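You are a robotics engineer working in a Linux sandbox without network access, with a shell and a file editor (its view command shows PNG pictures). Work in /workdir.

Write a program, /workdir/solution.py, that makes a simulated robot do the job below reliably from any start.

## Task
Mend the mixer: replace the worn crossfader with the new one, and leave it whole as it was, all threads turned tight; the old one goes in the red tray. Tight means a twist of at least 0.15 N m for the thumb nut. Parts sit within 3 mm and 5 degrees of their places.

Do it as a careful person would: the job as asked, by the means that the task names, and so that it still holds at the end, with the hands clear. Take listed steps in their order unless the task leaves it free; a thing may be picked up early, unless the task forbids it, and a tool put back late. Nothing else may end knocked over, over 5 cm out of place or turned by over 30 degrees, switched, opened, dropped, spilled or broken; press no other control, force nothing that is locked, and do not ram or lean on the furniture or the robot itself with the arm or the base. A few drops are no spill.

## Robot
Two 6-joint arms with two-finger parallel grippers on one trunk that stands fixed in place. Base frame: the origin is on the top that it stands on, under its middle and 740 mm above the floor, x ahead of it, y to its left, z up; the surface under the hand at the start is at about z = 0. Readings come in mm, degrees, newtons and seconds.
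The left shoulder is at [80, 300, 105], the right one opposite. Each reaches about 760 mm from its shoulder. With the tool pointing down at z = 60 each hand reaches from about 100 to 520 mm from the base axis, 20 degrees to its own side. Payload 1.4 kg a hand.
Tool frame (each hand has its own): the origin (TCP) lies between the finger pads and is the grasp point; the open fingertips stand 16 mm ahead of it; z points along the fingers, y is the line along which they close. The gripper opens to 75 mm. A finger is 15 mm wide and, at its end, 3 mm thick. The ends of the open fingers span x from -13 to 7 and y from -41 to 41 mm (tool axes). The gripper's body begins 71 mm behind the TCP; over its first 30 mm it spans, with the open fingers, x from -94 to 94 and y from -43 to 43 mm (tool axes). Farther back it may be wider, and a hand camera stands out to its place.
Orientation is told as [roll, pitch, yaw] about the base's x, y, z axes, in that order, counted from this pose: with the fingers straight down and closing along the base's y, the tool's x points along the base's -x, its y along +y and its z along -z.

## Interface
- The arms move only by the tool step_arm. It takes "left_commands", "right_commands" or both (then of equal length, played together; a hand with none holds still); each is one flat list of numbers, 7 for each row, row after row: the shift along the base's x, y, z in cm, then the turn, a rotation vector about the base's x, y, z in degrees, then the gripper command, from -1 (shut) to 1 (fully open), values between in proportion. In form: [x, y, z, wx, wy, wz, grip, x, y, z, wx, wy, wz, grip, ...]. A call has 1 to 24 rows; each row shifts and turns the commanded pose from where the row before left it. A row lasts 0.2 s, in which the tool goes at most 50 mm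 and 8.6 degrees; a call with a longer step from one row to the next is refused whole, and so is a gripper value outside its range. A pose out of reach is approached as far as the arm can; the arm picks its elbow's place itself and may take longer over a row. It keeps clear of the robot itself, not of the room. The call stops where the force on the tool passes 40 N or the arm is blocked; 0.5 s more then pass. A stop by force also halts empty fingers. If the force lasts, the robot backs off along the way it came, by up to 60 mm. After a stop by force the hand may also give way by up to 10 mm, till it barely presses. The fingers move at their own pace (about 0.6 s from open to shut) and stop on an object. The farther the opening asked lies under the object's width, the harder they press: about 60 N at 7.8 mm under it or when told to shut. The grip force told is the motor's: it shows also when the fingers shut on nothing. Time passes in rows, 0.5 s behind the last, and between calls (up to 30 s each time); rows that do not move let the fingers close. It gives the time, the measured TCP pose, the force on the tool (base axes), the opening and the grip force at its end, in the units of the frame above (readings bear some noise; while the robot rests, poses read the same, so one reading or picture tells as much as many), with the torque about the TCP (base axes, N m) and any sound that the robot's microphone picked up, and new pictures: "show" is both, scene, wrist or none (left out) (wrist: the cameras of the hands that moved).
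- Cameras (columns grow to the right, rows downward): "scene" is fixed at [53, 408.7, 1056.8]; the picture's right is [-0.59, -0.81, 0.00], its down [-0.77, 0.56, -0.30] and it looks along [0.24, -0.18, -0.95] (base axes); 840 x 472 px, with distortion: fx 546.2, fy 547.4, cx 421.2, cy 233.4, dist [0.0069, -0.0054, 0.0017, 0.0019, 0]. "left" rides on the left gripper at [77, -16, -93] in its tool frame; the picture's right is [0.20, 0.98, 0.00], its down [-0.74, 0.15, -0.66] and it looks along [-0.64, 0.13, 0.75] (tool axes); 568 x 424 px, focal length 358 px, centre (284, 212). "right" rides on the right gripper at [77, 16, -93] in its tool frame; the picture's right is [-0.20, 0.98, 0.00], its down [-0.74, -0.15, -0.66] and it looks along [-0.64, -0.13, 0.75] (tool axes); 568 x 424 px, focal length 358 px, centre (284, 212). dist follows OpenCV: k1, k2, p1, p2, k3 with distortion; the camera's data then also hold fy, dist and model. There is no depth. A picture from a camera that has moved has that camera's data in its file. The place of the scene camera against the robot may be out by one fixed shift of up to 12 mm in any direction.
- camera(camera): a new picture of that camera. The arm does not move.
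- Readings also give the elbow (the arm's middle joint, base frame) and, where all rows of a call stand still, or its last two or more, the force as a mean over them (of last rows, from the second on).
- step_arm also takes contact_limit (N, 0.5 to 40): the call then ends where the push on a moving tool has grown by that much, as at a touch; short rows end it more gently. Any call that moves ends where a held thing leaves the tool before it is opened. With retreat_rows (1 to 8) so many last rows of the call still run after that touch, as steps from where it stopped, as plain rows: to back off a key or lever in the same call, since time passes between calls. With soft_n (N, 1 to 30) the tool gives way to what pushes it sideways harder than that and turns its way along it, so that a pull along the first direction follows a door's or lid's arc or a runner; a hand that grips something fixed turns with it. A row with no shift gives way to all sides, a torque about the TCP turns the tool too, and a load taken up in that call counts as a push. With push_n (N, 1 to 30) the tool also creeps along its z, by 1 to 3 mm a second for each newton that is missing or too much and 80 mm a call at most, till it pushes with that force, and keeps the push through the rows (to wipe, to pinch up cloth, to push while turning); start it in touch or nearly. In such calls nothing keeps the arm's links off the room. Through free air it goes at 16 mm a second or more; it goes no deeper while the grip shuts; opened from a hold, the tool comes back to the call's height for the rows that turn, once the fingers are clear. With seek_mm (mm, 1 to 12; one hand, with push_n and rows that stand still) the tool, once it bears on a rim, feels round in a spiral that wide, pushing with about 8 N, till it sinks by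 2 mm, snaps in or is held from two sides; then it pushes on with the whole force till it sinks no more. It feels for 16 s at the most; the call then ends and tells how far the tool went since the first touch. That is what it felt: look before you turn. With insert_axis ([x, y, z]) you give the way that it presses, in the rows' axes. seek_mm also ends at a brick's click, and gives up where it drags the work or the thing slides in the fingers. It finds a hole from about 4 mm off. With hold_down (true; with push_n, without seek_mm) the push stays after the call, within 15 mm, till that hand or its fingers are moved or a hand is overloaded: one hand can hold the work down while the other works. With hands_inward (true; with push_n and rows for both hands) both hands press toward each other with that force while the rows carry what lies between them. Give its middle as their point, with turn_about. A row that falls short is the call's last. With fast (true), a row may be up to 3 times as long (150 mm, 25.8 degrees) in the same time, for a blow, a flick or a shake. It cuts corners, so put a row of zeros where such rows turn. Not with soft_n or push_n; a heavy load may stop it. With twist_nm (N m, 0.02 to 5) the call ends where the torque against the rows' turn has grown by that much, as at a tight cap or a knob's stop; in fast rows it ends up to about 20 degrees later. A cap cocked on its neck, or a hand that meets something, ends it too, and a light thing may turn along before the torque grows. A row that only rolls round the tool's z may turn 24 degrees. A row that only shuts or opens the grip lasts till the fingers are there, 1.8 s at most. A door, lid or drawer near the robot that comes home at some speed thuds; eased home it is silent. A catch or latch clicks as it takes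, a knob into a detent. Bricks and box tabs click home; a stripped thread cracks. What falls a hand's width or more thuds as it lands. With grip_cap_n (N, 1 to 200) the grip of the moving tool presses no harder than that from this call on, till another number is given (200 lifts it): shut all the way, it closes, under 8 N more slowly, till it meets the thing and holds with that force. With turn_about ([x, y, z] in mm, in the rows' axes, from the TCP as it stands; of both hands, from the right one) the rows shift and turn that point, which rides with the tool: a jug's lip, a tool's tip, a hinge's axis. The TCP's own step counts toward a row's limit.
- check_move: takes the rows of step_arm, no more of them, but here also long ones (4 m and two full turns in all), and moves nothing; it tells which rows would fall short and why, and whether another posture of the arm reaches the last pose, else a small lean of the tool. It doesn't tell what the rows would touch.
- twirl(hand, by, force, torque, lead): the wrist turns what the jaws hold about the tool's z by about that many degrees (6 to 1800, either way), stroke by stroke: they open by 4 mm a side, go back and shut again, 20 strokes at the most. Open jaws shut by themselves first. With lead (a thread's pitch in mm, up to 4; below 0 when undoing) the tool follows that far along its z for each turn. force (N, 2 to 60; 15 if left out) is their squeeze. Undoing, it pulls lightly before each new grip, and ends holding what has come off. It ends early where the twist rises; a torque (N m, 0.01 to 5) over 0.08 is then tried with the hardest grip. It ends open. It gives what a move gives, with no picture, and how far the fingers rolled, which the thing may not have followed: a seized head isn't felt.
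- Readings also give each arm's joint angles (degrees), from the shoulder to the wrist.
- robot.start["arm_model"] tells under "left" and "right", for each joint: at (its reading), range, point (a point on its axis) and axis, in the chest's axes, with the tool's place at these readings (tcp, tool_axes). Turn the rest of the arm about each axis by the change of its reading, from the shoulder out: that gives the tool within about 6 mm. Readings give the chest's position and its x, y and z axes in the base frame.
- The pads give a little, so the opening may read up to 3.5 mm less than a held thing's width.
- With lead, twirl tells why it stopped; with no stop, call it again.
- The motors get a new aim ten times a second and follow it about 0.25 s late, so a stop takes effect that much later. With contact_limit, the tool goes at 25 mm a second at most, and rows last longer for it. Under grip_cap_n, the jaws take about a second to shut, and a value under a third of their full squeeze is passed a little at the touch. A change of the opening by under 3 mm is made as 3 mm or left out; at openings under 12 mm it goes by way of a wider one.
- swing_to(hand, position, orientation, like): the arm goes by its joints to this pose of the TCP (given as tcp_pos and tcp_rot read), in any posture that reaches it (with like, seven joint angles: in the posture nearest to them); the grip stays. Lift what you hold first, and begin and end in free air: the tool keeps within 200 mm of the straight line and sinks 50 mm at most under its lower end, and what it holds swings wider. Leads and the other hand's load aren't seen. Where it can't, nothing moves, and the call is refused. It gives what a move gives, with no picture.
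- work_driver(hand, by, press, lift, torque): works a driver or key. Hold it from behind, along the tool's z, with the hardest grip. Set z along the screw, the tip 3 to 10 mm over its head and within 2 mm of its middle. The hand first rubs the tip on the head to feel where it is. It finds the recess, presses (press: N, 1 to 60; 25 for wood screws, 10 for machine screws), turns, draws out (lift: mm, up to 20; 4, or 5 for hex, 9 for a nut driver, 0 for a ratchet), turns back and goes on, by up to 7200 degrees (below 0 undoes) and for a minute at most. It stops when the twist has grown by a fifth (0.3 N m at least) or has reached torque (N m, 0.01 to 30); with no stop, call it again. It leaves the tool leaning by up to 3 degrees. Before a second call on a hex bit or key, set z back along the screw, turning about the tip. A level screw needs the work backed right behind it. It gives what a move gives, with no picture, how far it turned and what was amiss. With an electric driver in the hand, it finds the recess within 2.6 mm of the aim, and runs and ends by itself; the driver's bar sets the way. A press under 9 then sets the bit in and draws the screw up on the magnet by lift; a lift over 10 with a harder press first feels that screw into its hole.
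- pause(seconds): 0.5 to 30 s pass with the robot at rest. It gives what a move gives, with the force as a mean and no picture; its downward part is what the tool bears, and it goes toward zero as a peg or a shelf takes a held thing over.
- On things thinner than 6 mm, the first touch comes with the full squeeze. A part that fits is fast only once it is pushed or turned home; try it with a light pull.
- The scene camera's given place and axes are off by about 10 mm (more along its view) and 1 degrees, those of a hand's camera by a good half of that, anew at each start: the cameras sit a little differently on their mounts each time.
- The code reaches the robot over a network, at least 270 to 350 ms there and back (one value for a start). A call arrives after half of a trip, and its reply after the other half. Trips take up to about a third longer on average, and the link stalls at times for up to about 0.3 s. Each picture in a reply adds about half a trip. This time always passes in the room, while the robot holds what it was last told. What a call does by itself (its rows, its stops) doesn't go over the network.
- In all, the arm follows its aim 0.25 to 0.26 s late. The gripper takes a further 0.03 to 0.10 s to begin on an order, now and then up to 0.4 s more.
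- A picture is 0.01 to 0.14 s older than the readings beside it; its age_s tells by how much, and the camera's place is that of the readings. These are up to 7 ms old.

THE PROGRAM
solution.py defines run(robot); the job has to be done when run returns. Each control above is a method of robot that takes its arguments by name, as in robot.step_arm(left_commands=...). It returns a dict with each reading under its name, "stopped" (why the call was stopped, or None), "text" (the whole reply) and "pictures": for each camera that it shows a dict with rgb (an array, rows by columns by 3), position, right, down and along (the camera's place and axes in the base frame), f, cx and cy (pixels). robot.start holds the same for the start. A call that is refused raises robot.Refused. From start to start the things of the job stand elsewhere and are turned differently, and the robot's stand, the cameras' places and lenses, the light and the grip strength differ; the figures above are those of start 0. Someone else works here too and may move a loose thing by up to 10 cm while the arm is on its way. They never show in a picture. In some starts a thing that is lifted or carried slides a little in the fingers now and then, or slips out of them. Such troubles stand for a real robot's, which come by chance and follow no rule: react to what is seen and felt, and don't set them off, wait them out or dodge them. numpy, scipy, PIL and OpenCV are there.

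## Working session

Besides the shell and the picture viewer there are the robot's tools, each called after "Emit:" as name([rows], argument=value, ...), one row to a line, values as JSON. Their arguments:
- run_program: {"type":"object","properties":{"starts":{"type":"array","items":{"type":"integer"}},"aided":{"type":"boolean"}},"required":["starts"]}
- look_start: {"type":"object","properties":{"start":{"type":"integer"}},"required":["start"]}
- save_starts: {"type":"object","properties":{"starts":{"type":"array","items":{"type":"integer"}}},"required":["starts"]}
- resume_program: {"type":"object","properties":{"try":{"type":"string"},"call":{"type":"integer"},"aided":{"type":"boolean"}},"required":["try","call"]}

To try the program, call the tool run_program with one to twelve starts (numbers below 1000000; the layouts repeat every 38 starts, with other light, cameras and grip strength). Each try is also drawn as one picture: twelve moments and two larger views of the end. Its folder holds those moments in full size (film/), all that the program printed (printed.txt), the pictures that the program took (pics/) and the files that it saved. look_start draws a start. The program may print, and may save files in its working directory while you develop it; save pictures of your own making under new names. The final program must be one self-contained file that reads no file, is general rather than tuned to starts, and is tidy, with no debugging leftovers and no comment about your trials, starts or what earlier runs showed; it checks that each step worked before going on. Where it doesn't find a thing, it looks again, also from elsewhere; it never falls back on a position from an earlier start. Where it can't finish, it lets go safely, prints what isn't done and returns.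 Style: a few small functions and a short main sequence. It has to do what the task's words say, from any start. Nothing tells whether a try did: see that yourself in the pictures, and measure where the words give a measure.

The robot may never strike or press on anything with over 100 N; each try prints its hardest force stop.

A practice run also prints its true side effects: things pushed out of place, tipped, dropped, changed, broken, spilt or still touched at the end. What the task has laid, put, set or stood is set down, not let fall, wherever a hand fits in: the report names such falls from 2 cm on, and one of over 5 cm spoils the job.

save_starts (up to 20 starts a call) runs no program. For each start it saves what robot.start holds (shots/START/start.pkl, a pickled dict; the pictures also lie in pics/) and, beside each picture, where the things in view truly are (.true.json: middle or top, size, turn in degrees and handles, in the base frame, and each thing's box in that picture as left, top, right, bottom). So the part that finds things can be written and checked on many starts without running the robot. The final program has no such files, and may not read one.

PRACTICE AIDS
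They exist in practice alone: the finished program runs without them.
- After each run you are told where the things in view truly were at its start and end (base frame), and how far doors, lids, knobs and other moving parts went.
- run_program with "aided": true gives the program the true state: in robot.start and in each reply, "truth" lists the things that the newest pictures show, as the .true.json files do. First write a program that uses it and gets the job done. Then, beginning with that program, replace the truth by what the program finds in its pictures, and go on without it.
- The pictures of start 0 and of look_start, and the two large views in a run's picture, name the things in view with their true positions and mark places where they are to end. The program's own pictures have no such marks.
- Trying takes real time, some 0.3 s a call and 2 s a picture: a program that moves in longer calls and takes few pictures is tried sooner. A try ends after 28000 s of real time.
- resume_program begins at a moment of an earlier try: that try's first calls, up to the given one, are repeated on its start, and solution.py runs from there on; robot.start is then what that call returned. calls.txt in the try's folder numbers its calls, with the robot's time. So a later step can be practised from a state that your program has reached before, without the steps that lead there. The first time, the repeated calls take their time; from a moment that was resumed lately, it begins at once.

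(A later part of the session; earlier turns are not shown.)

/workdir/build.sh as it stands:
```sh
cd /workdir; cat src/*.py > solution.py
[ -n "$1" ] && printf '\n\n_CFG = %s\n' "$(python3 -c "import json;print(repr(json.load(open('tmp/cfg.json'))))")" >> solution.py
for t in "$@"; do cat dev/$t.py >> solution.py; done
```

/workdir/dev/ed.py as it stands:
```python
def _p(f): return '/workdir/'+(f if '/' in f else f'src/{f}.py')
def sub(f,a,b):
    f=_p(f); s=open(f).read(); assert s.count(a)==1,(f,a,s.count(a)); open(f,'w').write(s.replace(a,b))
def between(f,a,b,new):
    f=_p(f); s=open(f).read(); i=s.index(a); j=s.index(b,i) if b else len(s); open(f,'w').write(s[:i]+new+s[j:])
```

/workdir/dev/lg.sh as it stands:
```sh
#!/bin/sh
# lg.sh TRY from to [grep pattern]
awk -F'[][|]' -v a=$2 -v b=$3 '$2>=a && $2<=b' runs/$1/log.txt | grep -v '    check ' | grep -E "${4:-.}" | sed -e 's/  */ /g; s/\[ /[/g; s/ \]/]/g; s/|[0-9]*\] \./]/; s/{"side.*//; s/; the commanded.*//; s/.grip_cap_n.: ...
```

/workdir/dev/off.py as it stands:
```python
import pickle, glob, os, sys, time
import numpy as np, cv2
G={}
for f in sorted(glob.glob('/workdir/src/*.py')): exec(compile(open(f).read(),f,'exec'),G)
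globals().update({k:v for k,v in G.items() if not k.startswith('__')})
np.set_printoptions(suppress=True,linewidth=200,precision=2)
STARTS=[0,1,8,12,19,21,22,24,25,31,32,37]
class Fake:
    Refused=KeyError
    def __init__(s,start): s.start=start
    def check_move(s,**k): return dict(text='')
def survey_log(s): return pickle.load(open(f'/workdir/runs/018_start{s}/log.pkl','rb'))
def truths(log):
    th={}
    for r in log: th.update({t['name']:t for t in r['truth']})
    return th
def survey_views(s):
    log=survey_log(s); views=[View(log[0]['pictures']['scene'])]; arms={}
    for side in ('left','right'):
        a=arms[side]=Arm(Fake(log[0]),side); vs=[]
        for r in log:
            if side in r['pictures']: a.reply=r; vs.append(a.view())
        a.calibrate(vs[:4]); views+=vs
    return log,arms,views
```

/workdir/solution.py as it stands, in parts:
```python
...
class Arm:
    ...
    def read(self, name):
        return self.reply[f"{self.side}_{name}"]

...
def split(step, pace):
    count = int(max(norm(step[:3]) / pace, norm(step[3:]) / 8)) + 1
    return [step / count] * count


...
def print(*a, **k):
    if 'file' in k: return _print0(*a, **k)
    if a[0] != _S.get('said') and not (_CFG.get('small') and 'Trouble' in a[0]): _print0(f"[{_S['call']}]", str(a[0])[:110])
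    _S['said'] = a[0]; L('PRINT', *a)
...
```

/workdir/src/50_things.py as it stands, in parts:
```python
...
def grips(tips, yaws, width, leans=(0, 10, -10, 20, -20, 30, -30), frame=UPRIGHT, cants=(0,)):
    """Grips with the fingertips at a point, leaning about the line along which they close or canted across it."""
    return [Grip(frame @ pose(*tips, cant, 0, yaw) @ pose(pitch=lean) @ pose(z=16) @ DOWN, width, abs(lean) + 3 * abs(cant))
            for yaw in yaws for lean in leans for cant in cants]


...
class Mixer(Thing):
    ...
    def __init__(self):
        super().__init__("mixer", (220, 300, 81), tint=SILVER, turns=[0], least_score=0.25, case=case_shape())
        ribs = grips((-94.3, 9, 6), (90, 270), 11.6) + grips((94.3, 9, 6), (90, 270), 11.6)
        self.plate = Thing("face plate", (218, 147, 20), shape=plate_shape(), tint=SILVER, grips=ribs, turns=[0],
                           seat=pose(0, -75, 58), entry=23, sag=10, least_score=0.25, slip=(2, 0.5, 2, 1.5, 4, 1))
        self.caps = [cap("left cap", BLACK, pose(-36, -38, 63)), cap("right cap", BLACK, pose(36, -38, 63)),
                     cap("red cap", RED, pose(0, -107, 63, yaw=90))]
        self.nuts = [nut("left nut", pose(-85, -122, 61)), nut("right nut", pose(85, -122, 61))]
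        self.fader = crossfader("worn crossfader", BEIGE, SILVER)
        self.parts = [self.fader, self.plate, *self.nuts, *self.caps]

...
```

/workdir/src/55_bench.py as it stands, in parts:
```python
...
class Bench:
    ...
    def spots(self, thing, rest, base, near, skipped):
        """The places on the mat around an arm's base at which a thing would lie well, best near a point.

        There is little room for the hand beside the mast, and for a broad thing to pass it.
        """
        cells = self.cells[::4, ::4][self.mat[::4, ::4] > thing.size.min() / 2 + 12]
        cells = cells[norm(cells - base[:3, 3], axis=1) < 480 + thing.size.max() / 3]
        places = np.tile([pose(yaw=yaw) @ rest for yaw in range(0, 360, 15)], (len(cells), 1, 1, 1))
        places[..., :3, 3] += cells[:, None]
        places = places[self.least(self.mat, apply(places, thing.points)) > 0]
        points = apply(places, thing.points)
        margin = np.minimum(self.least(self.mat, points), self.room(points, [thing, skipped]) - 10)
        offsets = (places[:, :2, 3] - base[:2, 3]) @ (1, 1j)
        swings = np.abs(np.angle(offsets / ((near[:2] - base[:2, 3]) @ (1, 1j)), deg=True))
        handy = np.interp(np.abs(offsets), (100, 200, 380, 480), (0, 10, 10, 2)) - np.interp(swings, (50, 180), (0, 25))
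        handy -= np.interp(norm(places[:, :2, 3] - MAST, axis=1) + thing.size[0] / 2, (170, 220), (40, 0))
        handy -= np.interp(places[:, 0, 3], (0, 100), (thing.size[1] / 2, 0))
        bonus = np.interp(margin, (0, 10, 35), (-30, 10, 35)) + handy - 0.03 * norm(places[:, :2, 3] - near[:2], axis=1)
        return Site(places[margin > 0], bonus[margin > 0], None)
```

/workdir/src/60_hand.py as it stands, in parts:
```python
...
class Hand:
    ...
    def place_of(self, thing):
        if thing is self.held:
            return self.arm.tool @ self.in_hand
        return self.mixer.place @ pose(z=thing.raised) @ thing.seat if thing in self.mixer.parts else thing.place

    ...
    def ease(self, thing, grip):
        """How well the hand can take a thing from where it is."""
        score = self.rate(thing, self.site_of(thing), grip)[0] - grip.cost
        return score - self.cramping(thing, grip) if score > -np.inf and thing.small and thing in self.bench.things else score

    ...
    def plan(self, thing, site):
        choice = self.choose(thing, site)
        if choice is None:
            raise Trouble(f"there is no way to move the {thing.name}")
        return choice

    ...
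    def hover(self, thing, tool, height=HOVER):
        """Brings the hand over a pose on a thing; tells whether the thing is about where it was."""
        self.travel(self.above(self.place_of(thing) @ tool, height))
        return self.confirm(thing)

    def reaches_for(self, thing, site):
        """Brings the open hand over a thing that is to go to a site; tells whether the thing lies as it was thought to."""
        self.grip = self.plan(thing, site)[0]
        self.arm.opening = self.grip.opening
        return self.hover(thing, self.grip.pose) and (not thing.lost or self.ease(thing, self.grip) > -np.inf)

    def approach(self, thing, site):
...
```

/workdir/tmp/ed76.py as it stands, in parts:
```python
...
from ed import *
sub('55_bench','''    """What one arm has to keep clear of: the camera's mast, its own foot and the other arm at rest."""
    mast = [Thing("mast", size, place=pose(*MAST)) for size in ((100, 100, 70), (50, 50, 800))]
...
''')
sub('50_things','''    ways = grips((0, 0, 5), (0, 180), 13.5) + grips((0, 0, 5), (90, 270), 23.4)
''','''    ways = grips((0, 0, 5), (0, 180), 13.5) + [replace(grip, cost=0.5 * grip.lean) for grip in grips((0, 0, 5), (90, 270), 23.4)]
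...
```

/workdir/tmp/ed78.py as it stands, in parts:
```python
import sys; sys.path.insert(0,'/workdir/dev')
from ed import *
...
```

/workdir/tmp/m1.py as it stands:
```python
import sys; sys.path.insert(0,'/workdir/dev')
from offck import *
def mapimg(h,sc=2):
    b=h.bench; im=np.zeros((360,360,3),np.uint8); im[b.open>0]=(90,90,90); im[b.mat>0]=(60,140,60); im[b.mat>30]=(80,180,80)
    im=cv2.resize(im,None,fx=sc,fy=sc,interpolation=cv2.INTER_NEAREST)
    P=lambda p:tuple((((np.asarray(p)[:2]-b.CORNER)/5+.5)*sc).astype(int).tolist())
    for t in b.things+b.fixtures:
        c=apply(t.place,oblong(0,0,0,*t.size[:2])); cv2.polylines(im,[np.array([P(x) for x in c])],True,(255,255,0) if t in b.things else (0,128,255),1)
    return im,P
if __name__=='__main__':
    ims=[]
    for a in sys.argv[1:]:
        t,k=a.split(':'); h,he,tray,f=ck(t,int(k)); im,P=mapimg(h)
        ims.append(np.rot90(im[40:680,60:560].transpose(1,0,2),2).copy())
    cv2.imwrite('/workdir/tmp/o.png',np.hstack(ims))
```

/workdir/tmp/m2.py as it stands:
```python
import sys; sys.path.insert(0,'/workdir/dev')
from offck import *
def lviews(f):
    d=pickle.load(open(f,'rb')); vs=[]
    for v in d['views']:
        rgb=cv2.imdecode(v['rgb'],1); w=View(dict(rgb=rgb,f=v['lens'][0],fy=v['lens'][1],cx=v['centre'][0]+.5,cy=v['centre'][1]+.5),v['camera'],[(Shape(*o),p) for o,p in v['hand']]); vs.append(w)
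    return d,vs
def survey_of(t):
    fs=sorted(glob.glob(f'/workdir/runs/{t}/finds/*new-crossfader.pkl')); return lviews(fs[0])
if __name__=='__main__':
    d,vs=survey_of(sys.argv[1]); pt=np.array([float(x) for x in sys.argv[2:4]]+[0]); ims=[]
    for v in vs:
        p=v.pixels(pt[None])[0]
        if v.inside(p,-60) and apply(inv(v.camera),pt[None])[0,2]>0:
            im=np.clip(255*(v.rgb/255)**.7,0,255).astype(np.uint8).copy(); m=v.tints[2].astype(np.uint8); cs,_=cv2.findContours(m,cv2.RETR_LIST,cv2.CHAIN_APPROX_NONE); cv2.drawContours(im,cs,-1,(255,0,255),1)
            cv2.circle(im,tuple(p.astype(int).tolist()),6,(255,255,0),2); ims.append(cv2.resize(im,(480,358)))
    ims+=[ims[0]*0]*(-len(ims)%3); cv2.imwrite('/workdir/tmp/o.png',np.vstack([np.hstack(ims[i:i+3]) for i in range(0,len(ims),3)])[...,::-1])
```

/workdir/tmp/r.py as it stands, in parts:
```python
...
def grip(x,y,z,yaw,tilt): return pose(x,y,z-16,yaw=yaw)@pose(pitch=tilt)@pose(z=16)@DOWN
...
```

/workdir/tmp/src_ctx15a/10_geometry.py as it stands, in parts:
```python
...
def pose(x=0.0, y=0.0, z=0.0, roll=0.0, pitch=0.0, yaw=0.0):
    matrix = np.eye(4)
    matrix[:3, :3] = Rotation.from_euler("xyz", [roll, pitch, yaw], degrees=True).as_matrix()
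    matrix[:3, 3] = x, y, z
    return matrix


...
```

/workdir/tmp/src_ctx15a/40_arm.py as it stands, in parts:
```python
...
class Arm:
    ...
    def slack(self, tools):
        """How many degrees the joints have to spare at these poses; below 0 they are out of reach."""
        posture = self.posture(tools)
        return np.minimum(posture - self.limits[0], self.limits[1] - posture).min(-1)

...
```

```bash
cd /workdir && W=130 sh dev/lg.sh 047_start274 470 600 'SINKS|PRINT|plan|STEP|HEARD|STOP' | head -30;  W=170 sh dev/lg.sh 047_start259 240 249 '\. |PRINT|track' | head; W=170 sh dev/lg.sh 047_start290 28 60 '\. |PRINT|track|plan|locate' | head -50
```

```text
[470|1350] plan face plate w11.6 lean30 to [336.2 -335.8 67.1] roll 18->-50
[478|1377] plan face plate w11.6 lean30 to [336.2 -335.8 67.1] roll 21->-50
[490|1423] SINKS face plate False [11.1 13. 19.] entry-depth 0
[498|1450] SINKS face plate False [12.5 10.9 21.4] entry-depth 0
[506|1477] SINKS face plate False [10.8 12.4 18.1] entry-depth 0
[514|1504] SINKS face plate False [12.2 18.3 19.4] entry-depth 0
[520|1523] SINKS face plate False [14.2 14.5 19.6] entry-depth 0
[528|1550] SINKS face plate False [-4. 1.2 8.2] entry-depth 0
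[536|1577] SINKS face plate False [15.5 19.1 19.4] entry-depth 0
[542|1597] SINKS face plate False [-4.5 1.8 7.3] entry-depth 0
[548|1616] SINKS face plate False [13.5 15.2 19.7] entry-depth 0
[555|1639] SINKS face plate False [13.5 23.9 19.5] entry-depth 0
[555|1639] PRINT Trouble: the face plate does not go onto its seat.
[560|1642] plan face plate w11.6 lean30 to [320. 20. 0.] roll -49->18
[576|1675] plan face plate w11.6 lean20 to [338.1 -341.3 66.6] roll 17->-45
[584|1705] plan face plate w11.6 lean20 to [335.4 -337.3 67.8] roll 17->-44
[593|1736] plan face plate w11.6 lean20 to [335.4 -337.3 67.8] roll 17->-44
[241] r 24 d [-126.8 167.1 15.6] [-6.1 -14.6 94.2] -> [53.7 -135.7 165.1] [-12. -7.4 95.4] gap 41.0 F [0.9 -1.4 -2.] Tz 0.02 
[242] r 17 d [-41.7 1.1 -81.2] [0.9 -1.5 13.4] -> [11.9 -132.2 85.] [-13.8 -8.2 109.2] gap 41.0 F [0.1 1.2 -0.1] Tz -0.01 PIC 
[242|202] locate new crossfader at [12.4 -150.5 19.2] up [-0. -1. -0.] hd -73 truth []
[243] r 13 d [-1.6 -7.2 -26.3] [-0.3 -0.5 -0.2] -> [10.1 -139.4 58.8] [-14.2 -7.9 108.9] gap 41.0 F [0.3 0. 0.8] Tz -0.01 PIC 
[243|206] track new crossfader True q=0.66 moved [-1.1 2.3 -2.1 -1.3 -0.4 -0.6] miss [1.1 -8.8 -41.7]
[244] r 13 d [3.6 7.6 -26.7] [-1.5 -0.4 -0.5] -> [12.8 -132.3 31.6] [-14. -6.4 108.6] gap 41.0 F [-0.1 0.7 0.4] Tz 0.03 PIC 
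[244|210] track new crossfader True q=0.54 moved [0.1 2.8 -2.2 -0.5 -0.1 -0.6] miss [-1.5 -13.2 -16.7]
[245] r 11 d [1.2 3.5 -1.8] [-0.4 -0.2 -0.8] -> [14.8 -128.3 30.] [-14.2 -6.2 107.6] gap 41.0 F [-0.9 0.4 0.5] Tz 0.0 PIC 
[245|214] track new crossfader True q=0.51 moved [-0.4 0.5 -0.3 -0.5 -0.1 0.3] miss [-3.9 -16.7 -15.4]
[246] r 11 d [-1.3 0.1 -0.6] [-0.8 -0.1 0.6] -> [13.1 -127.9 28.9] [-14.2 -5.5 108.] gap 41.0 F [0. -1.1 0.2] Tz 0.02 PIC 
[30|100] plan new crossfader w21.4 lean0 to [171. -160. 10.] roll 20->-26
[32] r 24 d [228.7 -148. -94.6] [5.3 -1. -44.7] -> [486.8 -424.9 55.7] [-0.3 -0.3 -38.1] gap 39.1 F [5.6 -1.6 1.] Tz 0.01 
[33] r 6 d [-2.1 -0.5 -0.6] [0.8 0.4 0.3] -> [484.6 -424.6 53.6] [-0.2 0.4 -37.8] gap 39.1 F [-1. -0.4 0.6] Tz -0.04 PIC 
[33|118] locate new crossfader at [477.1 -418.2 12.7] up [-0. -1. 0.] hd -38 truth []
[34] r 13 d [27.6 -0.2 -7.6] [-0.6 -3.2 -0.2] -> [515.7 -426.3 50.7] [1.6 -3.5 -38.2] gap 39.1 F [2.5 -1.1 0.9] Tz -0.04 PIC 
[34|122] track new crossfader True q=0.56 moved [4.6 -0.3 1.3 0.9 1.1 -0.] miss [-34. 7.8 -36.7]
[35] r 13 d [-3.4 2.5 -28.3] [1.6 3.1 0.1] -> [510.3 -422.4 19.3] [0.7 1. -38.] gap 39.1 F [1.5 -0.3 1.] Tz -0.01 PIC 
[35|126] track new crossfader True q=0.41 moved [2.8 -1.2 0.3 -0. -0. -0.1] miss [-25.8 2.7 -5.]
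[36] r 12 d [3.7 -2.3 -17.8] [0.1 0.8 -0.2] -> [510.2 -423.8 18.8] [0.5 1. -38.4] gap 39.1 F [-0.4 1.8 5.2] Tz -0.04 PIC 
[36|130] track new crossfader True q=0.46 moved [0. -1.5 -0.6 0. 0.1 -0.1] miss [-25.6 2.7 -5.1]
[37] r 14 d [-11.1 2.4 -40.6] [1.6 4.9 0.] -> [508.7 -423.7 17.3] [0.3 1.7 -38.3] gap 38.9 F [-0.3 0.3 17.6] Tz 0.01 PIC 
[37|134] track new crossfader True q=0.45 moved [-1.2 -0.2 -1.6 0.1 0.2 0.1] miss [-25.3 2.4 -5.2]
[38] r 11 d [-4.1 -0.1 -11.2] [0.5 1.4 0.] -> [508.8 -423.7 17.2] [0.5 1.9 -38.3] gap 38.9 F [-1.2 0.6 21.4] Tz 0.05 PIC 
[38|137] track new crossfader True q=0.42 moved [-0.1 0.4 0.3 0.2 0.2 -0.2] miss [-25.5 2.8 -4.8]
[38|137] PRINT Trouble: the fingers do not get around the new crossfader.
[39] r 1 d [0. 0. 0.] [0. 0. 0.] -> [508.8 -423.7 17.2] [0.5 1.9 -38.3] gap 38.9 F [-0.4 -0.2 20.6] Tz 0.04 
[40] r 1 d [0. 0. 0.] [0. -5. 0.] -> [527. -429.9 31.7] [4.7 -7.1 -38.5] gap 38.9 F [-2.4 0.4 25.8] Tz -0.01 
[42] r 4 d [8.2 -2.7 34.6] [0. 0. 0.] -> [505.7 -423.2 17.5] [1.6 1.9 -38.4] gap 38.9 F [0.8 -0.2 10.3] Tz -0.02 PIC 
[44] r 24 d [-158. 41.3 144.7] [-4.7 0.2 22.2] -> [348.8 -384.4 127.5] [0.5 2.2 -15.5] gap 75.0 F [1.5 -0.6 0.9] Tz -0.03 
[45] r 5 d [1. 0. -0.1] [-0.7 -0.3 -0.2] -> [349. -384.7 127.6] [0.2 2.2 -15.6] gap 75.0 F [0.3 0.6 0.1] Tz 0.05 PIC 
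[45|150] locate new crossfader at [489.1 -404.3 -0.2] up [0. -1. 0.] hd 141 truth []
[49|150] plan new crossfader w7.8 lean30 to [157.1 -120.8 2.8] roll 95->62
[51] r 24 d [116.1 -49.2 -28.9] [36.7 5.2 -110.1] -> [464.5 -434. 102.3] [-0.2 29.8 -128.9] gap 25.2 F [-0.6 -0.9 0.8] Tz 0.02 
[52] r 11 d [0.1 -0.1 -27.1] [0. 0. 0.] -> [465. -433.6 71.3] [-1. 30. -129.9] gap 25.2 F [-0.9 0.2 -0.6] Tz 0.01 PIC 
[52|166] locate new crossfader at [497.7 -399.6 10.9] up [0. -1. -0.] hd 142 truth []
[53] r 13 d [2.1 -6.8 -27.5] [0.8 1. 1.1] -> [467.7 -440.6 44.2] [-2.3 30.1 -129.5] gap 25.2 F [1.4 -1.8 -0.1] Tz -0.02 PIC 
[53|171] track new crossfader True q=0.70 moved [1.9 -1.1 -3.5 0.8 1. 0.3] miss [32. 39.9 -36.8]
[54] r 13 d [8.8 9. -25.6] [0.9 1.2 0.3] -> [476.4 -430.6 19.7] [-3.8 30. -129.7] gap 25.2 F [-1.3 0.7 0.8] Tz 0.0 PIC 
[54|175] track new crossfader True q=0.89 moved [0.7 -1.1 0.1 0.2 0.3 0.] miss [24. 28.8 -12.2]
[55] r 11 d [0.8 -2. -0.9] [0.3 0.4 -0.3] -> [476.4 -433.2 18.8] [-4.4 30. -130.4] gap 25.2 F [-0.5 0.4 -0.5] Tz 0.0 PIC 
[55|178] track new crossfader True q=0.87 moved [0.1 -0.4 -0. 0.1 0.2 -0.1] miss [24.1 31. -11.4]
[56] r 1 d [0. 0. 0.] [0. 0. 0.] -> [476.6 -433.2 19.] [-4.4 30. -130.3] gap 6.7 F [-0.8 1.3 -0.2] Tz -0.01 {cap200} 
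[57] r 5 d [0. 0. 45.] [0. 0. 0.] -> [476.9 -432.4 58.2] [-4.9 29.9 -130.5] gap 0.0 F [0.2 0.6 -1.9] Tz 0.0 STOP stopped in row 5 (right hand): the held thing left the to
[57|182] PRINT Trouble: stopped in row 5 (right hand): the held thing left the tool
[58] r 1 d [0.7 0.4 -0.3] [0. 0.1 0.1] -> [476.8 -432.4 57.7] [-4.9 29.9 -130.6] gap 0.0 F [0.4 -1.3 0.2] Tz -0.01 
[60] r 1 d [0. 0. 0.] [0. 0. 0.] -> [476.8 -432.2 57.7] [-4.9 29.9 -130.5] gap 26.0 F [0.8 -0.1 0.6] Tz -0.01 
```

```bash
cd /workdir && W=170 sh dev/lg.sh 047_start274 478 499 | head -50;  python3 dev/show.py 047_start274 1 3 483_track 487_track 494_track
```

```text
[478|1377] plan face plate w11.6 lean30 to [336.2 -335.8 67.1] roll 21->-50
[480] r 24 d [11.3 -397.6 91.3] [-6.5 -2.3 7.5] -> [258. -276.9 171.] [-5.2 -29.8 53.7] gap 11.8 F [0.7 0.4 -1.4] Tz 0.0 
[481] r 12 d [1.3 -0.1 -37.5] [0. 0. 0.] -> [256.4 -276.8 133.5] [-4.7 -29.9 53.5] gap 11.8 F [0.4 -0.9 -2.1] Tz 0.0 PIC 
[481|1392] inspect face plate q=0.79 moved [-0.2 0.5 -0.1 0.3 0.2 -0.]
[482] r 12 d [4. 3.5 -13.7] [0.2 -1.2 0.6] -> [260.5 -274.3 119.7] [-6. -30.7 54.5] gap 11.8 F [0.3 0. -2.3] Tz -0.02 PIC 
[482|1396] track face plate False q=0.19 moved [2. -4. -1.3 -0. 0. -0.3] miss [73.2 -61.1 -14.2]
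[482|1396] inspect face plate q=0.80 moved [-0.3 0.4 -0.1 0.4 0.2 0.]
[483] r 12 d [1. 0.2 -15.2] [0.1 0.1 0.2] -> [260. -272.8 104.5] [-5.5 -30.9 54.5] gap 11.8 F [-0.2 0.2 -2.4] Tz 0.02 PIC 
[483|1399] track face plate True q=0.45 moved [1.9 -5.5 -0.6 -0. 0. -0.3] miss [73.4 -60.7 -14.9]
[483|1399] inspect face plate q=0.80 moved [-0.5 0.5 0. 0.3 0.3 -0.1]
[484] r 11 d [3.7 -6.8 -0.7] [-0.3 -0.2 -0.3] -> [264.3 -279.9 103.3] [-6. -30.6 54.4] gap 11.8 F [0.3 -0.4 -2.6] Tz -0.01 PIC 
[484|1403] track face plate False q=0.31 moved [-1.2 -0.6 -0.9 -0.1 0.1 0.1] miss [72.7 -61.4 -14.1]
[484|1403] inspect face plate q=0.83 moved [-0.2 0.4 -0.1 0.4 0.3 0.]
[485] r 11 d [-1. 0.8 0.7] [0.2 -0. -0.] -> [264.1 -279.1 103.7] [-5.9 -30.8 54.1] gap 11.8 F [-0.7 0.5 -3.] Tz -0.02 PIC 
[485|1407] track face plate False q=0.30 moved [-1.5 -1. -1.4 -0.1 0. 0.1] miss [72.9 -61.5 -14.4]
[485|1407] inspect face plate q=0.83 moved [-0.2 0.4 -0.1 0.4 0.3 -0.]
[486] r 11 d [-0.7 -0. 0.2] [-0.1 0.1 0.2] -> [262.8 -279.3 103.4] [-5.7 -30.6 54.5] gap 11.8 F [-0.4 0.1 -2.1] Tz -0.01 PIC 
[486|1410] track face plate False q=0.30 moved [-0.9 -1.1 -1. -0. 0.1 0.] miss [73.3 -60.9 -14.8]
[486|1410] inspect face plate q=0.83 moved [-0.3 0.4 -0.1 0.4 0.3 0.]
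[487] r 5 d [0. 0. -8.] [0. 0. 0.] -> [265.1 -278.8 101.7] [-6.5 -31. 54.9] gap 11.8 F [0.3 -0.2 0.4] Tz 0.0 
[488] r 20 d [0. -0. 0.] [0. 0. 0.] -> [265. -279.2 101.8] [-6.9 -31.3 54.9] gap 11.8 F [-1.1 -0.9 0.] Tz -0.01 
[489] r 10 d [0. 0. -29.] [0. 0. 0.] -> [279.2 -276.4 94.8] [-10.8 -34.7 57.1] gap 11.8 F [-3.3 0.5 15.5] Tz -0.12 
[490] r 7 d [0. 0. 37.] [0. 0. 0.] -> [262.7 -276.7 103.1] [-5.6 -31.2 54.8] gap 11.8 F [-0.1 1. -4.5] Tz 0.03 
[490|1423] SINKS face plate False [11.1 13. 19.] entry-depth 0
[491] r 11 d [0.7 -2.4 0.9] [-0.5 0. -0.6] -> [263.4 -280.7 105.] [-6.3 -30.4 54.1] gap 11.8 F [0.9 -0.5 -3.2] Tz -0.02 PIC 
[491|1426] track face plate False q=0.37 moved [-3. 0.6 -0.7 -0. 0.1 -0.4] miss [72.6 -61.9 -13.9]
[491|1426] inspect face plate q=0.32 moved [-3.9 -5.5 -6.3 -1.4 1.9 -0.2]
[492] r 11 d [0.1 1.7 -1.1] [0.5 -0. 0.4] -> [264.1 -279.1 103.5] [-5.8 -30.7 54.4] gap 11.8 F [0.7 0.4 -2.3] Tz -0.03 PIC 
[492|1430] track face plate False q=0.31 moved [-1. -1.3 -1. -0.1 0.1 0.1] miss [73.2 -61.1 -14.6]
[492|1430] inspect face plate q=0.44 moved [-1.3 -1.5 -0.7 -5.7 5.3 -0.7]
[493] r 11 d [-0.7 -0. 0.4] [-0.1 -0.1 -0.2] -> [262.1 -278.9 104.] [-5.7 -30.6 54.1] gap 11.8 F [0.4 0.2 -2.3] Tz 0.01 PIC 
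[493|1433] track face plate False q=0.30 moved [-1.7 0.9 -1.4 -0.1 0.1 0.1] miss [72.9 -61.4 -14.8]
[493|1433] inspect face plate q=0.34 moved [-3.8 -5.4 -6.4 -1.4 1.8 -0.2]
[494] r 11 d [1.3 -0.1 -0.] [0. -0.2 0.1] -> [262.6 -278.8 104.3] [-5.9 -30.9 54.4] gap 11.8 F [-0.3 -0.2 -3.2] Tz 0.0 PIC 
[494|1437] track face plate False q=0.29 moved [-1.9 0.3 -1.5 -0.1 0.1 0.1] miss [73.1 -61.1 -14.5]
[494|1437] inspect face plate q=0.63 moved [0.7 1.3 0.6 -7.1 6.5 -0.8]
[495] r 5 d [0. 0. -8.] [0. 0. 0.] -> [266.6 -279.8 101.5] [-7. -31.4 55.] gap 11.8 F [-0.5 1.2 -0.8] Tz -0.02 
[496] r 20 d [-0. 0. 0.] [0. 0. 0.] -> [269. -279.2 100.8] [-7.3 -31.9 55.3] gap 11.8 F [0.9 -0.7 -1.2] Tz -0.01 
[497] r 10 d [0. 0. -29.] [0. 0. 0.] -> [279.8 -277.4 95.3] [-11.6 -34.9 58.] gap 11.8 F [-3.4 -0.3 16.1] Tz -0.09 
[498] r 7 d [0. 0. 37.] [0. 0. 0.] -> [263.7 -278.2 103.3] [-6.1 -31.2 54.6] gap 11.8 F [-1.1 -0.5 -3.8] Tz 0.02 
[498|1450] SINKS face plate False [12.5 10.9 21.4] entry-depth 0
[499] r 12 d [-3.3 -5.1 -0.2] [6.7 -5.7 1.1] -> [260.4 -284. 103.3] [-6.6 -39.5 54.8] gap 11.8 F [0.3 -0.3 -3.2] Tz -0.02 PIC 
[499|1453] track face plate False q=0.28 moved [-3.9 -0.4 -5. -0. 0. -0.5] miss [73. -61.5 -13.8]
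[499|1453] inspect face plate q=0.64 moved [0.7 1.5 0.7 -7.4 6.8 -0.8]
```

View /workdir/tmp/o.png

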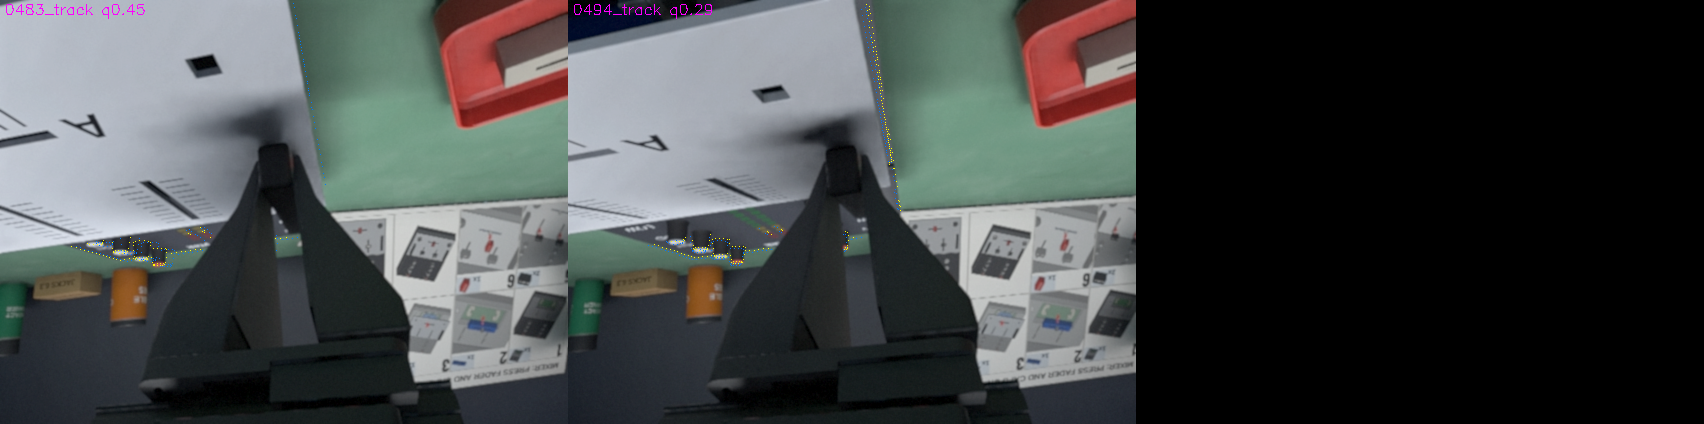

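```bash
cd /workdir && cat > tmp/ed79.py <<'E'
import sys; sys.path.insert(0,'/workdir/dev')
from ed import *
sub('55_bench','''np.interp(np.abs(offsets), (100, 200, 380, 480), (0, 10, 10, 2))''','''np.interp(np.abs(offsets), (130, 230, 390, 480), (-15, 10, 10, 1))''')
sub('55_bench','''(170, 220), (40, 0))''','''(170, 220, 260), (40, 6, 0))''')
sub('55_bench','''        There is little room for the hand beside the mast, and for a broad thing to pass it.
''','''        There is little room for the hand beside the mast and the arm's foot, and for a broad thing to pass the mast.
''')
sub('60_hand','''        """Brings the open hand over a thing that is to go to a site; tells whether the thing lies as it was thought to."""
        self.grip = self.plan(thing, site)[0]
        self.arm.opening = self.grip.opening
        return self.hover(thing, self.grip.pose) and (not thing.lost or self.ease(thing, self.grip) > -np.inf)
''','''        """Brings the open hand over a thing that is to go to a site; tells whether the grip suits it as it lies."""
        self.grip = self.plan(thing, site)[0]
        self.arm.opening = self.grip.opening
        if not self.hover(thing, self.grip.pose):
            return False
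        if thing.lost:
            return self.ease(thing, self.grip) > -np.inf
        return self.arm.slack(pose(z=20) @ self.place_of(thing) @ self.grip.pose) > -1
''')
sub('50_things','''        ribs = grips((-94.3, 9, 6), (90, 270), 11.6) + grips((94.3, 9, 6), (90, 270), 11.6)
''','''        ribs = [replace(grip, cost=grip.lean ** 2 / 90) for x in (-94.3, 94.3) for grip in grips((x, 9, 6), (90, 270), 11.6)]
''')
E
python3 tmp/ed79.py; sh build.sh; python3 tmp/m8.py 047_start212 047_start215 047_start259 047_start222 047_start274 047_start290 047_start303 046_start209
```

```text
047_start215 107 r30>[ 117 -102] left c 10 right  10 red ca 20 left n 20/135 right  20/135 face p 0 margin 41/35
047_start259 134 r65>[-288  128] l30>[-157  199] left c 10 right  0 red ca 0 left n 10/135 right  10/135 face p 0 margin 36/30
047_start290 33 r0>[170 -94] r30>[ 157 -121] left c 0 right  0 red ca 0 left n 0/135 right  0/135 face p 0 margin 46/40
047_start303 49 r30>[ 237 -480] left c 0 right  0 red ca 10 left n 30/135 right  20/135 face p 10 margin 50/39
047_start212 111 r30>[118 -82] left c 0 right  0 red ca 0 left n 20/135 right  0/135 face p 10 margin 46/42
047_start222 86 l0>[-237   29] l30>[-137  199] left c 0 right  0 red ca 10 left n 10/135 right  10/135 face p 0 margin 30/16
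047_start274 91 r65>[129 103] r30>[ 258 -498] left c 0 right  0 red ca 0 left n 10/135 right  30/135 face p 10 margin 20/18
046_start209 120 r20>[-132  152] l0>[-220   49] l30>[-157  179] left c 0 right  0 red ca 0 left n 0/135 right  0/135 face p 0 margin 21/5
```

View /workdir/tmp/o.png

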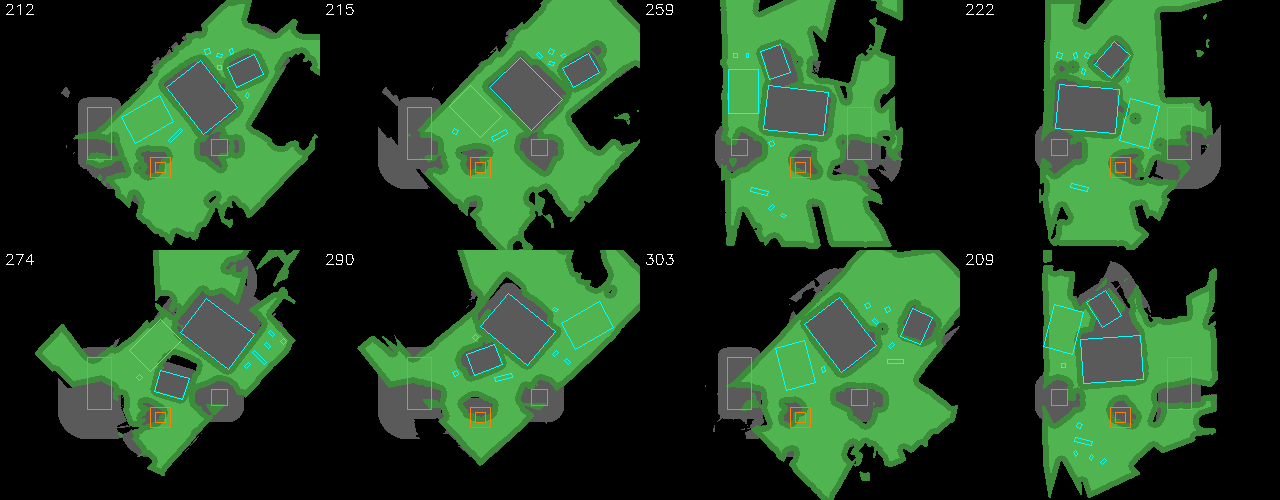

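```bash
cd /workdir && sed -i 's/(130, 230, 390, 480), (-15, 10, 10, 1)/(130, 230, 390, 480), (-35, 10, 10, 1)/' src/55_bench.py && sh build.sh && (python3 tmp/m8.py 047_start259 047_start215 > tmp/m8.out 2>&1 &) ; sed -n 40,141p src/20_shapes.py; sed -n 1,150p src/30_vision.py
```

```text
def face(corners, colour):
    """A face whose corners run anticlockwise as seen from outside."""
    corners = np.array(corners, float)
    normal = np.cross(corners, np.roll(corners, -1, 0)).sum(0)
    return Shape([(corners, normal / norm(normal), colour)])


def oblong(x, y, z, length, width):
    return np.array([(x + i * length / 2, y + j * width / 2, z) for i, j in ((-1, -1), (1, -1), (1, 1), (-1, 1))])


def circle(x, y, z, diameter, corners=20):
    angles = np.arange(corners) * 2 * np.pi / corners
    return np.c_[np.cos(angles), np.sin(angles), 0 * angles] * diameter / 2 + (x, y, z)


def walls(rings, colour):
    return total(face([low[k - 1], low[k], high[k], high[k - 1]], colour)
                 for low, high in zip(rings, rings[1:]) for k in range(len(low)))


def solid(rings, colour, top=None):
    """A body lofted through rings of corners, from the lowest up."""
    return walls(rings, colour) + face(rings[0][::-1], colour) + face(rings[-1], top or colour)


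def block(x, y, low, high, length, width, colour, top=None):
    return solid([oblong(x, y, z, length, width) for z in (low, high)], colour, top)


def peg(x, y, low, high, diameter, colour, top=None, corners=20):
    return solid([circle(x, y, z, diameter, corners) for z in (low, high)], colour, top)


def total(shapes):
    return sum(shapes, Shape())


def fingers(gap):
    """The fingers and the front of the gripper's body, in the tool's frame."""
    sections = ((-66, -78.4, 3.9, 25.2), (-52.4, -66.5, 3.2, 25.2), (-10.4, -29.7, 1.1, 7.5), (16, -6.5, -0.2, 2.75))
    shape = Shape()
    for side in (1, -1):
        rings = [np.array([(back, inner, z), (6.8, inner, z), (6.8, outer, z), (back, outer, z)])
                 for z, back, inner, outer in sections]
        shape += solid([((ring + (0, gap / 2, 0)) * (1, side, 1))[::side] for ring in rings], FINGER)
    return shape


def case_shape():
    """The bare mixer: x runs across it, y to its rear."""
    rim, well, floor = oblong(0, -75, 58, 220, 150), oblong(0, -107, 58, 124, 72), oblong(0, -107, 33.3, 124, 72)
    shape = walls([oblong(0, -75, 5, 220, 150), rim], CASE) + walls([rim, well], DECK) + walls([well, floor], CASE)
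    shape += face(floor, BOARD) + block(0, 75, 5, 59.7, 220.4, 150, CASE, PANEL)
    for side in (-1, 1):
        shape += face(oblong(side * 36, -38, 58.05, 3, 52), SLOT) + block(side * 44.25, -107, 34.5, 47, 3, 27.6, WHITE)
        shape += total(block(side * 38.05, y, 34.5, 47, 9.4, 3, WHITE) for y in (-119.3, -94.7))
        for k, colour in enumerate([SILVER] * 3 + [RED]):
            knob = [circle(side * 52.1, 35.5 + 31 * k, z, diameter, 12) for z, diameter in ((61, 15), (75.4, 10.8))]
            shape += solid(knob, BLACK, colour)
        for k, colour in enumerate([(30, 90, 40)] * 5 + [(110, 90, 20)] * 2 + [(110, 25, 25)] * 2):
            shape += face(oblong(side * 6.5, 30 + 10 * k, 59.8, 6.6, 5.9), colour)
    return shape


def plate_shape():
    shape = block(0, 0, 0, 3, 218, 147, SILVER) + face(oblong(0, -32, 3.05, 58, 5), SLOT)
    marks = np.arange(-4, 5) * 6.25
    shape += Shape(lines=[np.array([(x, -38, 3.05), (x, -48.5, 3.05)]) for x in marks])
    for side in (-1, 1):
        shape += block(side * 94.3, 27.6, 3, 19.9, 10.8, 63.7, BLACK)
        shape += face(oblong(side * 36, 36.8, 3.05, 5.1, 56), SLOT) + face(oblong(side * 85, -47, 3.05, 8, 8), SLOT)
        shape += Shape(lines=[np.array([(side * 36 + k * x, 36.85 + y, 3.05) for x in (5.5, 16.5)])
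                              for y in marks for k in (-1, 1)])
    return shape


def nut_shape():
    return peg(0, 0, 0.35, 4.7, 14, BLACK, corners=16) + peg(0, 0, 4.7, 15.65, 23, BLACK, corners=24)


def loose_nut_shape():
    """A nut off its stud: its hole shows, and its flats are lighter than its knurl."""
    shape = peg(0, 0, 0.3, 15.7, 6.4, HOLE, corners=12)
    for low, high, diameter in ((0.35, 4.7, 14), (4.7, 15.65, 23)):
        rings = [circle(0, 0, z, diameter, 24) for z in (low, high)]
        shape += walls(rings, KNURL) + face(rings[0][::-1], FLAT) + face(rings[1], FLAT)
    return shape


def fader_shape(colour):
    body = block(0, 0, 0, 2, 80, 19, MAT) + block(0, 0, 2, 21.7, 83.6, 19.6, colour)
    return body + face(oblong(0, 0, 21.75, 54, 3), SLOT) + block(0, 0, 21.7, 38, 7.8, 2, SILVER)


def tray_shape():
    rim = circle(0, 0, 25, 20, 12) @ pose(yaw=-15)[:3, :3]
    rim[:, :2] += np.sign(rim[:, :2]) * (65, 45)
    return solid([rim * (0.93, 0.9, 0), rim], RED)


PALM = block(-30, 0, -100, -66, 96, 110, FINGER)


# ---------------------------------------------------------------- fitting shapes to pictures

TINTS = (RED, BLUE, MAT, SILVER, BLACK)


class View:
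    """A picture with the pose of its camera and the parts of the robot that show in it."""
    blur = 0.7

    def __init__(self, picture, camera=None, hand=()):
        self.rgb, self.hand = picture["rgb"], list(hand)
        self.lens = np.array([picture["f"], picture.get("fy", picture["f"])])
        self.centre = np.array([picture["cx"], picture["cy"]]) - 0.5
        self.matrix = np.r_[np.c_[np.diag(self.lens), self.centre], [(0, 0, 1)]]
        if picture.get("dist") is not None:
            self.rgb = cv2.undistort(self.rgb, self.matrix, np.asarray(picture["dist"], float))
        self.size = np.array(self.rgb.shape[1::-1])
        self.camera = camera_pose(picture) if camera is None else camera

    @cached_property
    def smooth(self):
        return blurred(self.rgb, self.blur)

    def tone(self, rgb):
        """Colours as this view shows them."""
        return rgb

    def project(self, points):
        """Pixels of points that are given in the camera's frame."""
        return points[..., :2] / np.maximum(points[..., 2:], 1) * self.lens + self.centre

    def pixels(self, points):
        return self.project(apply(inv(self.camera), points))

    def inside(self, pixels, margin=0):
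        return ((pixels >= margin) & (pixels <= self.size - 1 - margin)).all(-1)

    def overhead(self, image, corner, cell, count):
        """An image of this view, laid onto a square grid that starts at a pose."""
        plane = (inv(self.camera) @ corner)[:3, [0, 1, 3]] * (cell, cell, 1)
        return cv2.warpPerspective(image, self.matrix @ plane, (count, count), flags=cv2.WARP_INVERSE_MAP)

    def toned(self, tone, blur):
        view = copy(self)
        view.tone, view.blur = tone, blur
        view.rgb = view.smooth = blurred(tone(np.float32(self.rgb)), blur)
        return view

    @property
    def plain(self):
        return self

    @cached_property
    def hues(self):
        """This view without its brightness, and so without shadows."""
        return self.toned(lambda rgb: 1000 * (rgb + 4) / (rgb + 4).sum(-1, keepdims=True), 1.8)

    @cached_property
    def lifted(self):
        """This view with its dark parts brought out."""
        return self.toned(lambda rgb: 70 * np.log(rgb + 3), 1.0)

    @cached_property
    def coarse(self):
        """This view at a quarter of its size, in which a fit reaches farther."""
        (f, fy), (cx, cy) = self.lens / 4, (self.centre + 0.5) / 4
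        rgb = cv2.resize(np.float32(self.rgb), None, fx=0.25, fy=0.25, interpolation=cv2.INTER_AREA)
        return View(dict(rgb=rgb, f=f, fy=fy, cx=cx, cy=cy), self.camera, self.hand)

    @cached_property
    def tints(self):
        """For each of the tints, where the picture may show it. The mat sets the white balance."""
        soft = blurred(self.rgb, 1.2) + 4
        r, g, b = np.moveaxis(soft, -1, 0)
        green = (g > 1.15 * r) & (g > 1.08 * b) & (g > 50)
        masks = tints_of(soft * MAT / np.median(soft[green], 0) if green.mean() > 0.03 else soft)
        masks[TINTS.index(BLUE)] |= (b > 200) & (b > r + 25) & (b > g + 5)
        return masks

    @cached_property
    def dark_spots(self):
        """Where the picture is darker than it is all around."""
        grey = (self.lifted.rgb.max(-1) / 1.6).astype(np.uint8)
        return grey < cv2.medianBlur(grey, 121) - 11.0

    @cached_property
    def deep_shadow(self):
        """Where the picture is dark and greenish, as the mat is right under a hand."""
        r, g, b = np.moveaxis(blurred(self.rgb, 3), -1, 0)
        return (g > 1.3 * r) & (g > 1.1 * b) & (g < 45)

    def votes(self, tint, others, beside=True):
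        """1 where the picture has this tint, -1 where it has not, 0 where a known thing is in the way.

        For what may lie on the other things, not beside them, only their parts of this tint are in the way.
        Black may shine light on the mat; on other things it has to be darker than they are.
        """
        colours, _, owner = render(self, self.hand + others)
        alike = tints_of(colours)[TINTS.index(tint)] & (colours != PANEL).any(-1)
        hidden = cv2.dilate(((owner >= 0) & (beside | (owner < len(self.hand)) | alike)).astype(np.uint8), np.ones((5, 5)))
        shown = self.tints[TINTS.index(tint)]
        if tint is BLACK:
            shown = np.where(owner >= 0, shown & self.dark_spots, shown | self.tints[TINTS.index(SILVER)])
        return np.where(shown, 1, -1).astype(np.float32) * (1 - hidden)


def tints_of(rgb):
    r, g, b = np.moveaxis(rgb, -1, 0)
    red, blue = r > 1.5 * np.maximum(g, b), (b > 1.3 * g) & (b > 1.7 * r) & (b > 42)
    green = (g > 1.25 * r) & (g > 1.13 * b) & (g < 2.4 * r) & (g > 35)
    grey = ~(red | blue | green)
    return np.array([red, blue, green, grey & (g > 95), grey & (g < 120)])


def camera_pose(picture):
    matrix = np.eye(4)
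    axes = np.column_stack([picture["right"], picture["down"], picture["along"]])
    matrix[:3, :3] = Rotation.from_matrix(axes).as_matrix()
    matrix[:3, 3] = picture["position"]
    return matrix


def sample(image, pixels):
    grid = pixels.reshape(len(pixels), -1, 2).astype(np.float32)
    values = cv2.remap(image, grid, None, cv2.INTER_LINEAR, borderMode=cv2.BORDER_REPLICATE)
    return values.reshape(pixels.shape[:-1] + image.shape[2:])


def blurred(image, sigma):
    return cv2.GaussianBlur(np.float32(image), (0, 0), sigma)


def relief(image, width):
    """The span of an image's values around each pixel."""
    return cv2.morphologyEx(image, cv2.MORPH_GRADIENT, np.ones((width, width)))


def clip_near(corners, near=15):
    """The part of a polygon that lies in front of the camera."""
    if corners[:, 2].min() >= near:
        return corners
    kept = []
    for a, b in zip(corners, np.roll(corners, -1, 0)):
        if a[2] >= near:
            kept.append(a)
        if (a[2] >= near) != (b[2] >= near):
            kept.append(a + (b - a) * (near - a[2]) / (b[2] - a[2]))
    return np.array(kept)
```

```bash
cd /workdir && cat > dev/lint.py <<'E'
import ast,re,collections
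src=open('/workdir/solution.py').read(); t=ast.parse(src)
words=collections.Counter(re.findall(r'[A-Za-z_]\w*',re.sub(r'""".*?"""','',src,flags=re.S)))
print('used once:',[n for n in {getattr(x,'name',None) or getattr(x,'id',None) or getattr(x,'attr',None) or getattr(x,'arg',None) for x in ast.walk(t) if isinstance(x,(ast.FunctionDef,ast.ClassDef,ast.alias,ast.arg)) or isinstance(getattr(x,'ctx',None),ast.Store)} if n and words[n]==1])
for f in ast.walk(t):
    if isinstance(f,ast.FunctionDef):
        st={x.id for x in ast.walk(f) if isinstance(x,ast.Name) and isinstance(x.ctx,ast.Store)}|{a.arg for a in f.args.args}
        ld={x.id for x in ast.walk(f) if isinstance(x,ast.Name) and isinstance(x.ctx,ast.Load)}
        if st-ld-{'_','self'}: print('unused in',f.name,st-ld-{'_','self'})
        if f.end_lineno-f.lineno>24: print('long',f.name,f.end_lineno-f.lineno)
L=src.split('\n'); print(len(L),'lines;',{w:sum(len(l)>w for l in L) for w in (100,110,120,130,140)})
print([l for l in L if '#' in l and not l.startswith('# ---')])
E
python3 dev/lint.py; sleep 200; cat tmp/m8.out
```

```text
used once: ['__add__', 'numpy']
long render 26
unused in patch {'rest'}
unused in tools {'thing'}
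1955 lines; {100: 221, 110: 113, 120: 45, 130: 12, 140: 1}
[]
047_start215 94 r30>[ 538 -423] left c 0 right  20 red ca 0 left n 20/135 right  10/135 face p 0 margin 49/35
047_start259 113 r65>[-288  128] l30>[-157  199] left c 10 right  0 red ca 0 left n 10/135 right  10/135 face p 0 margin 36/30
```

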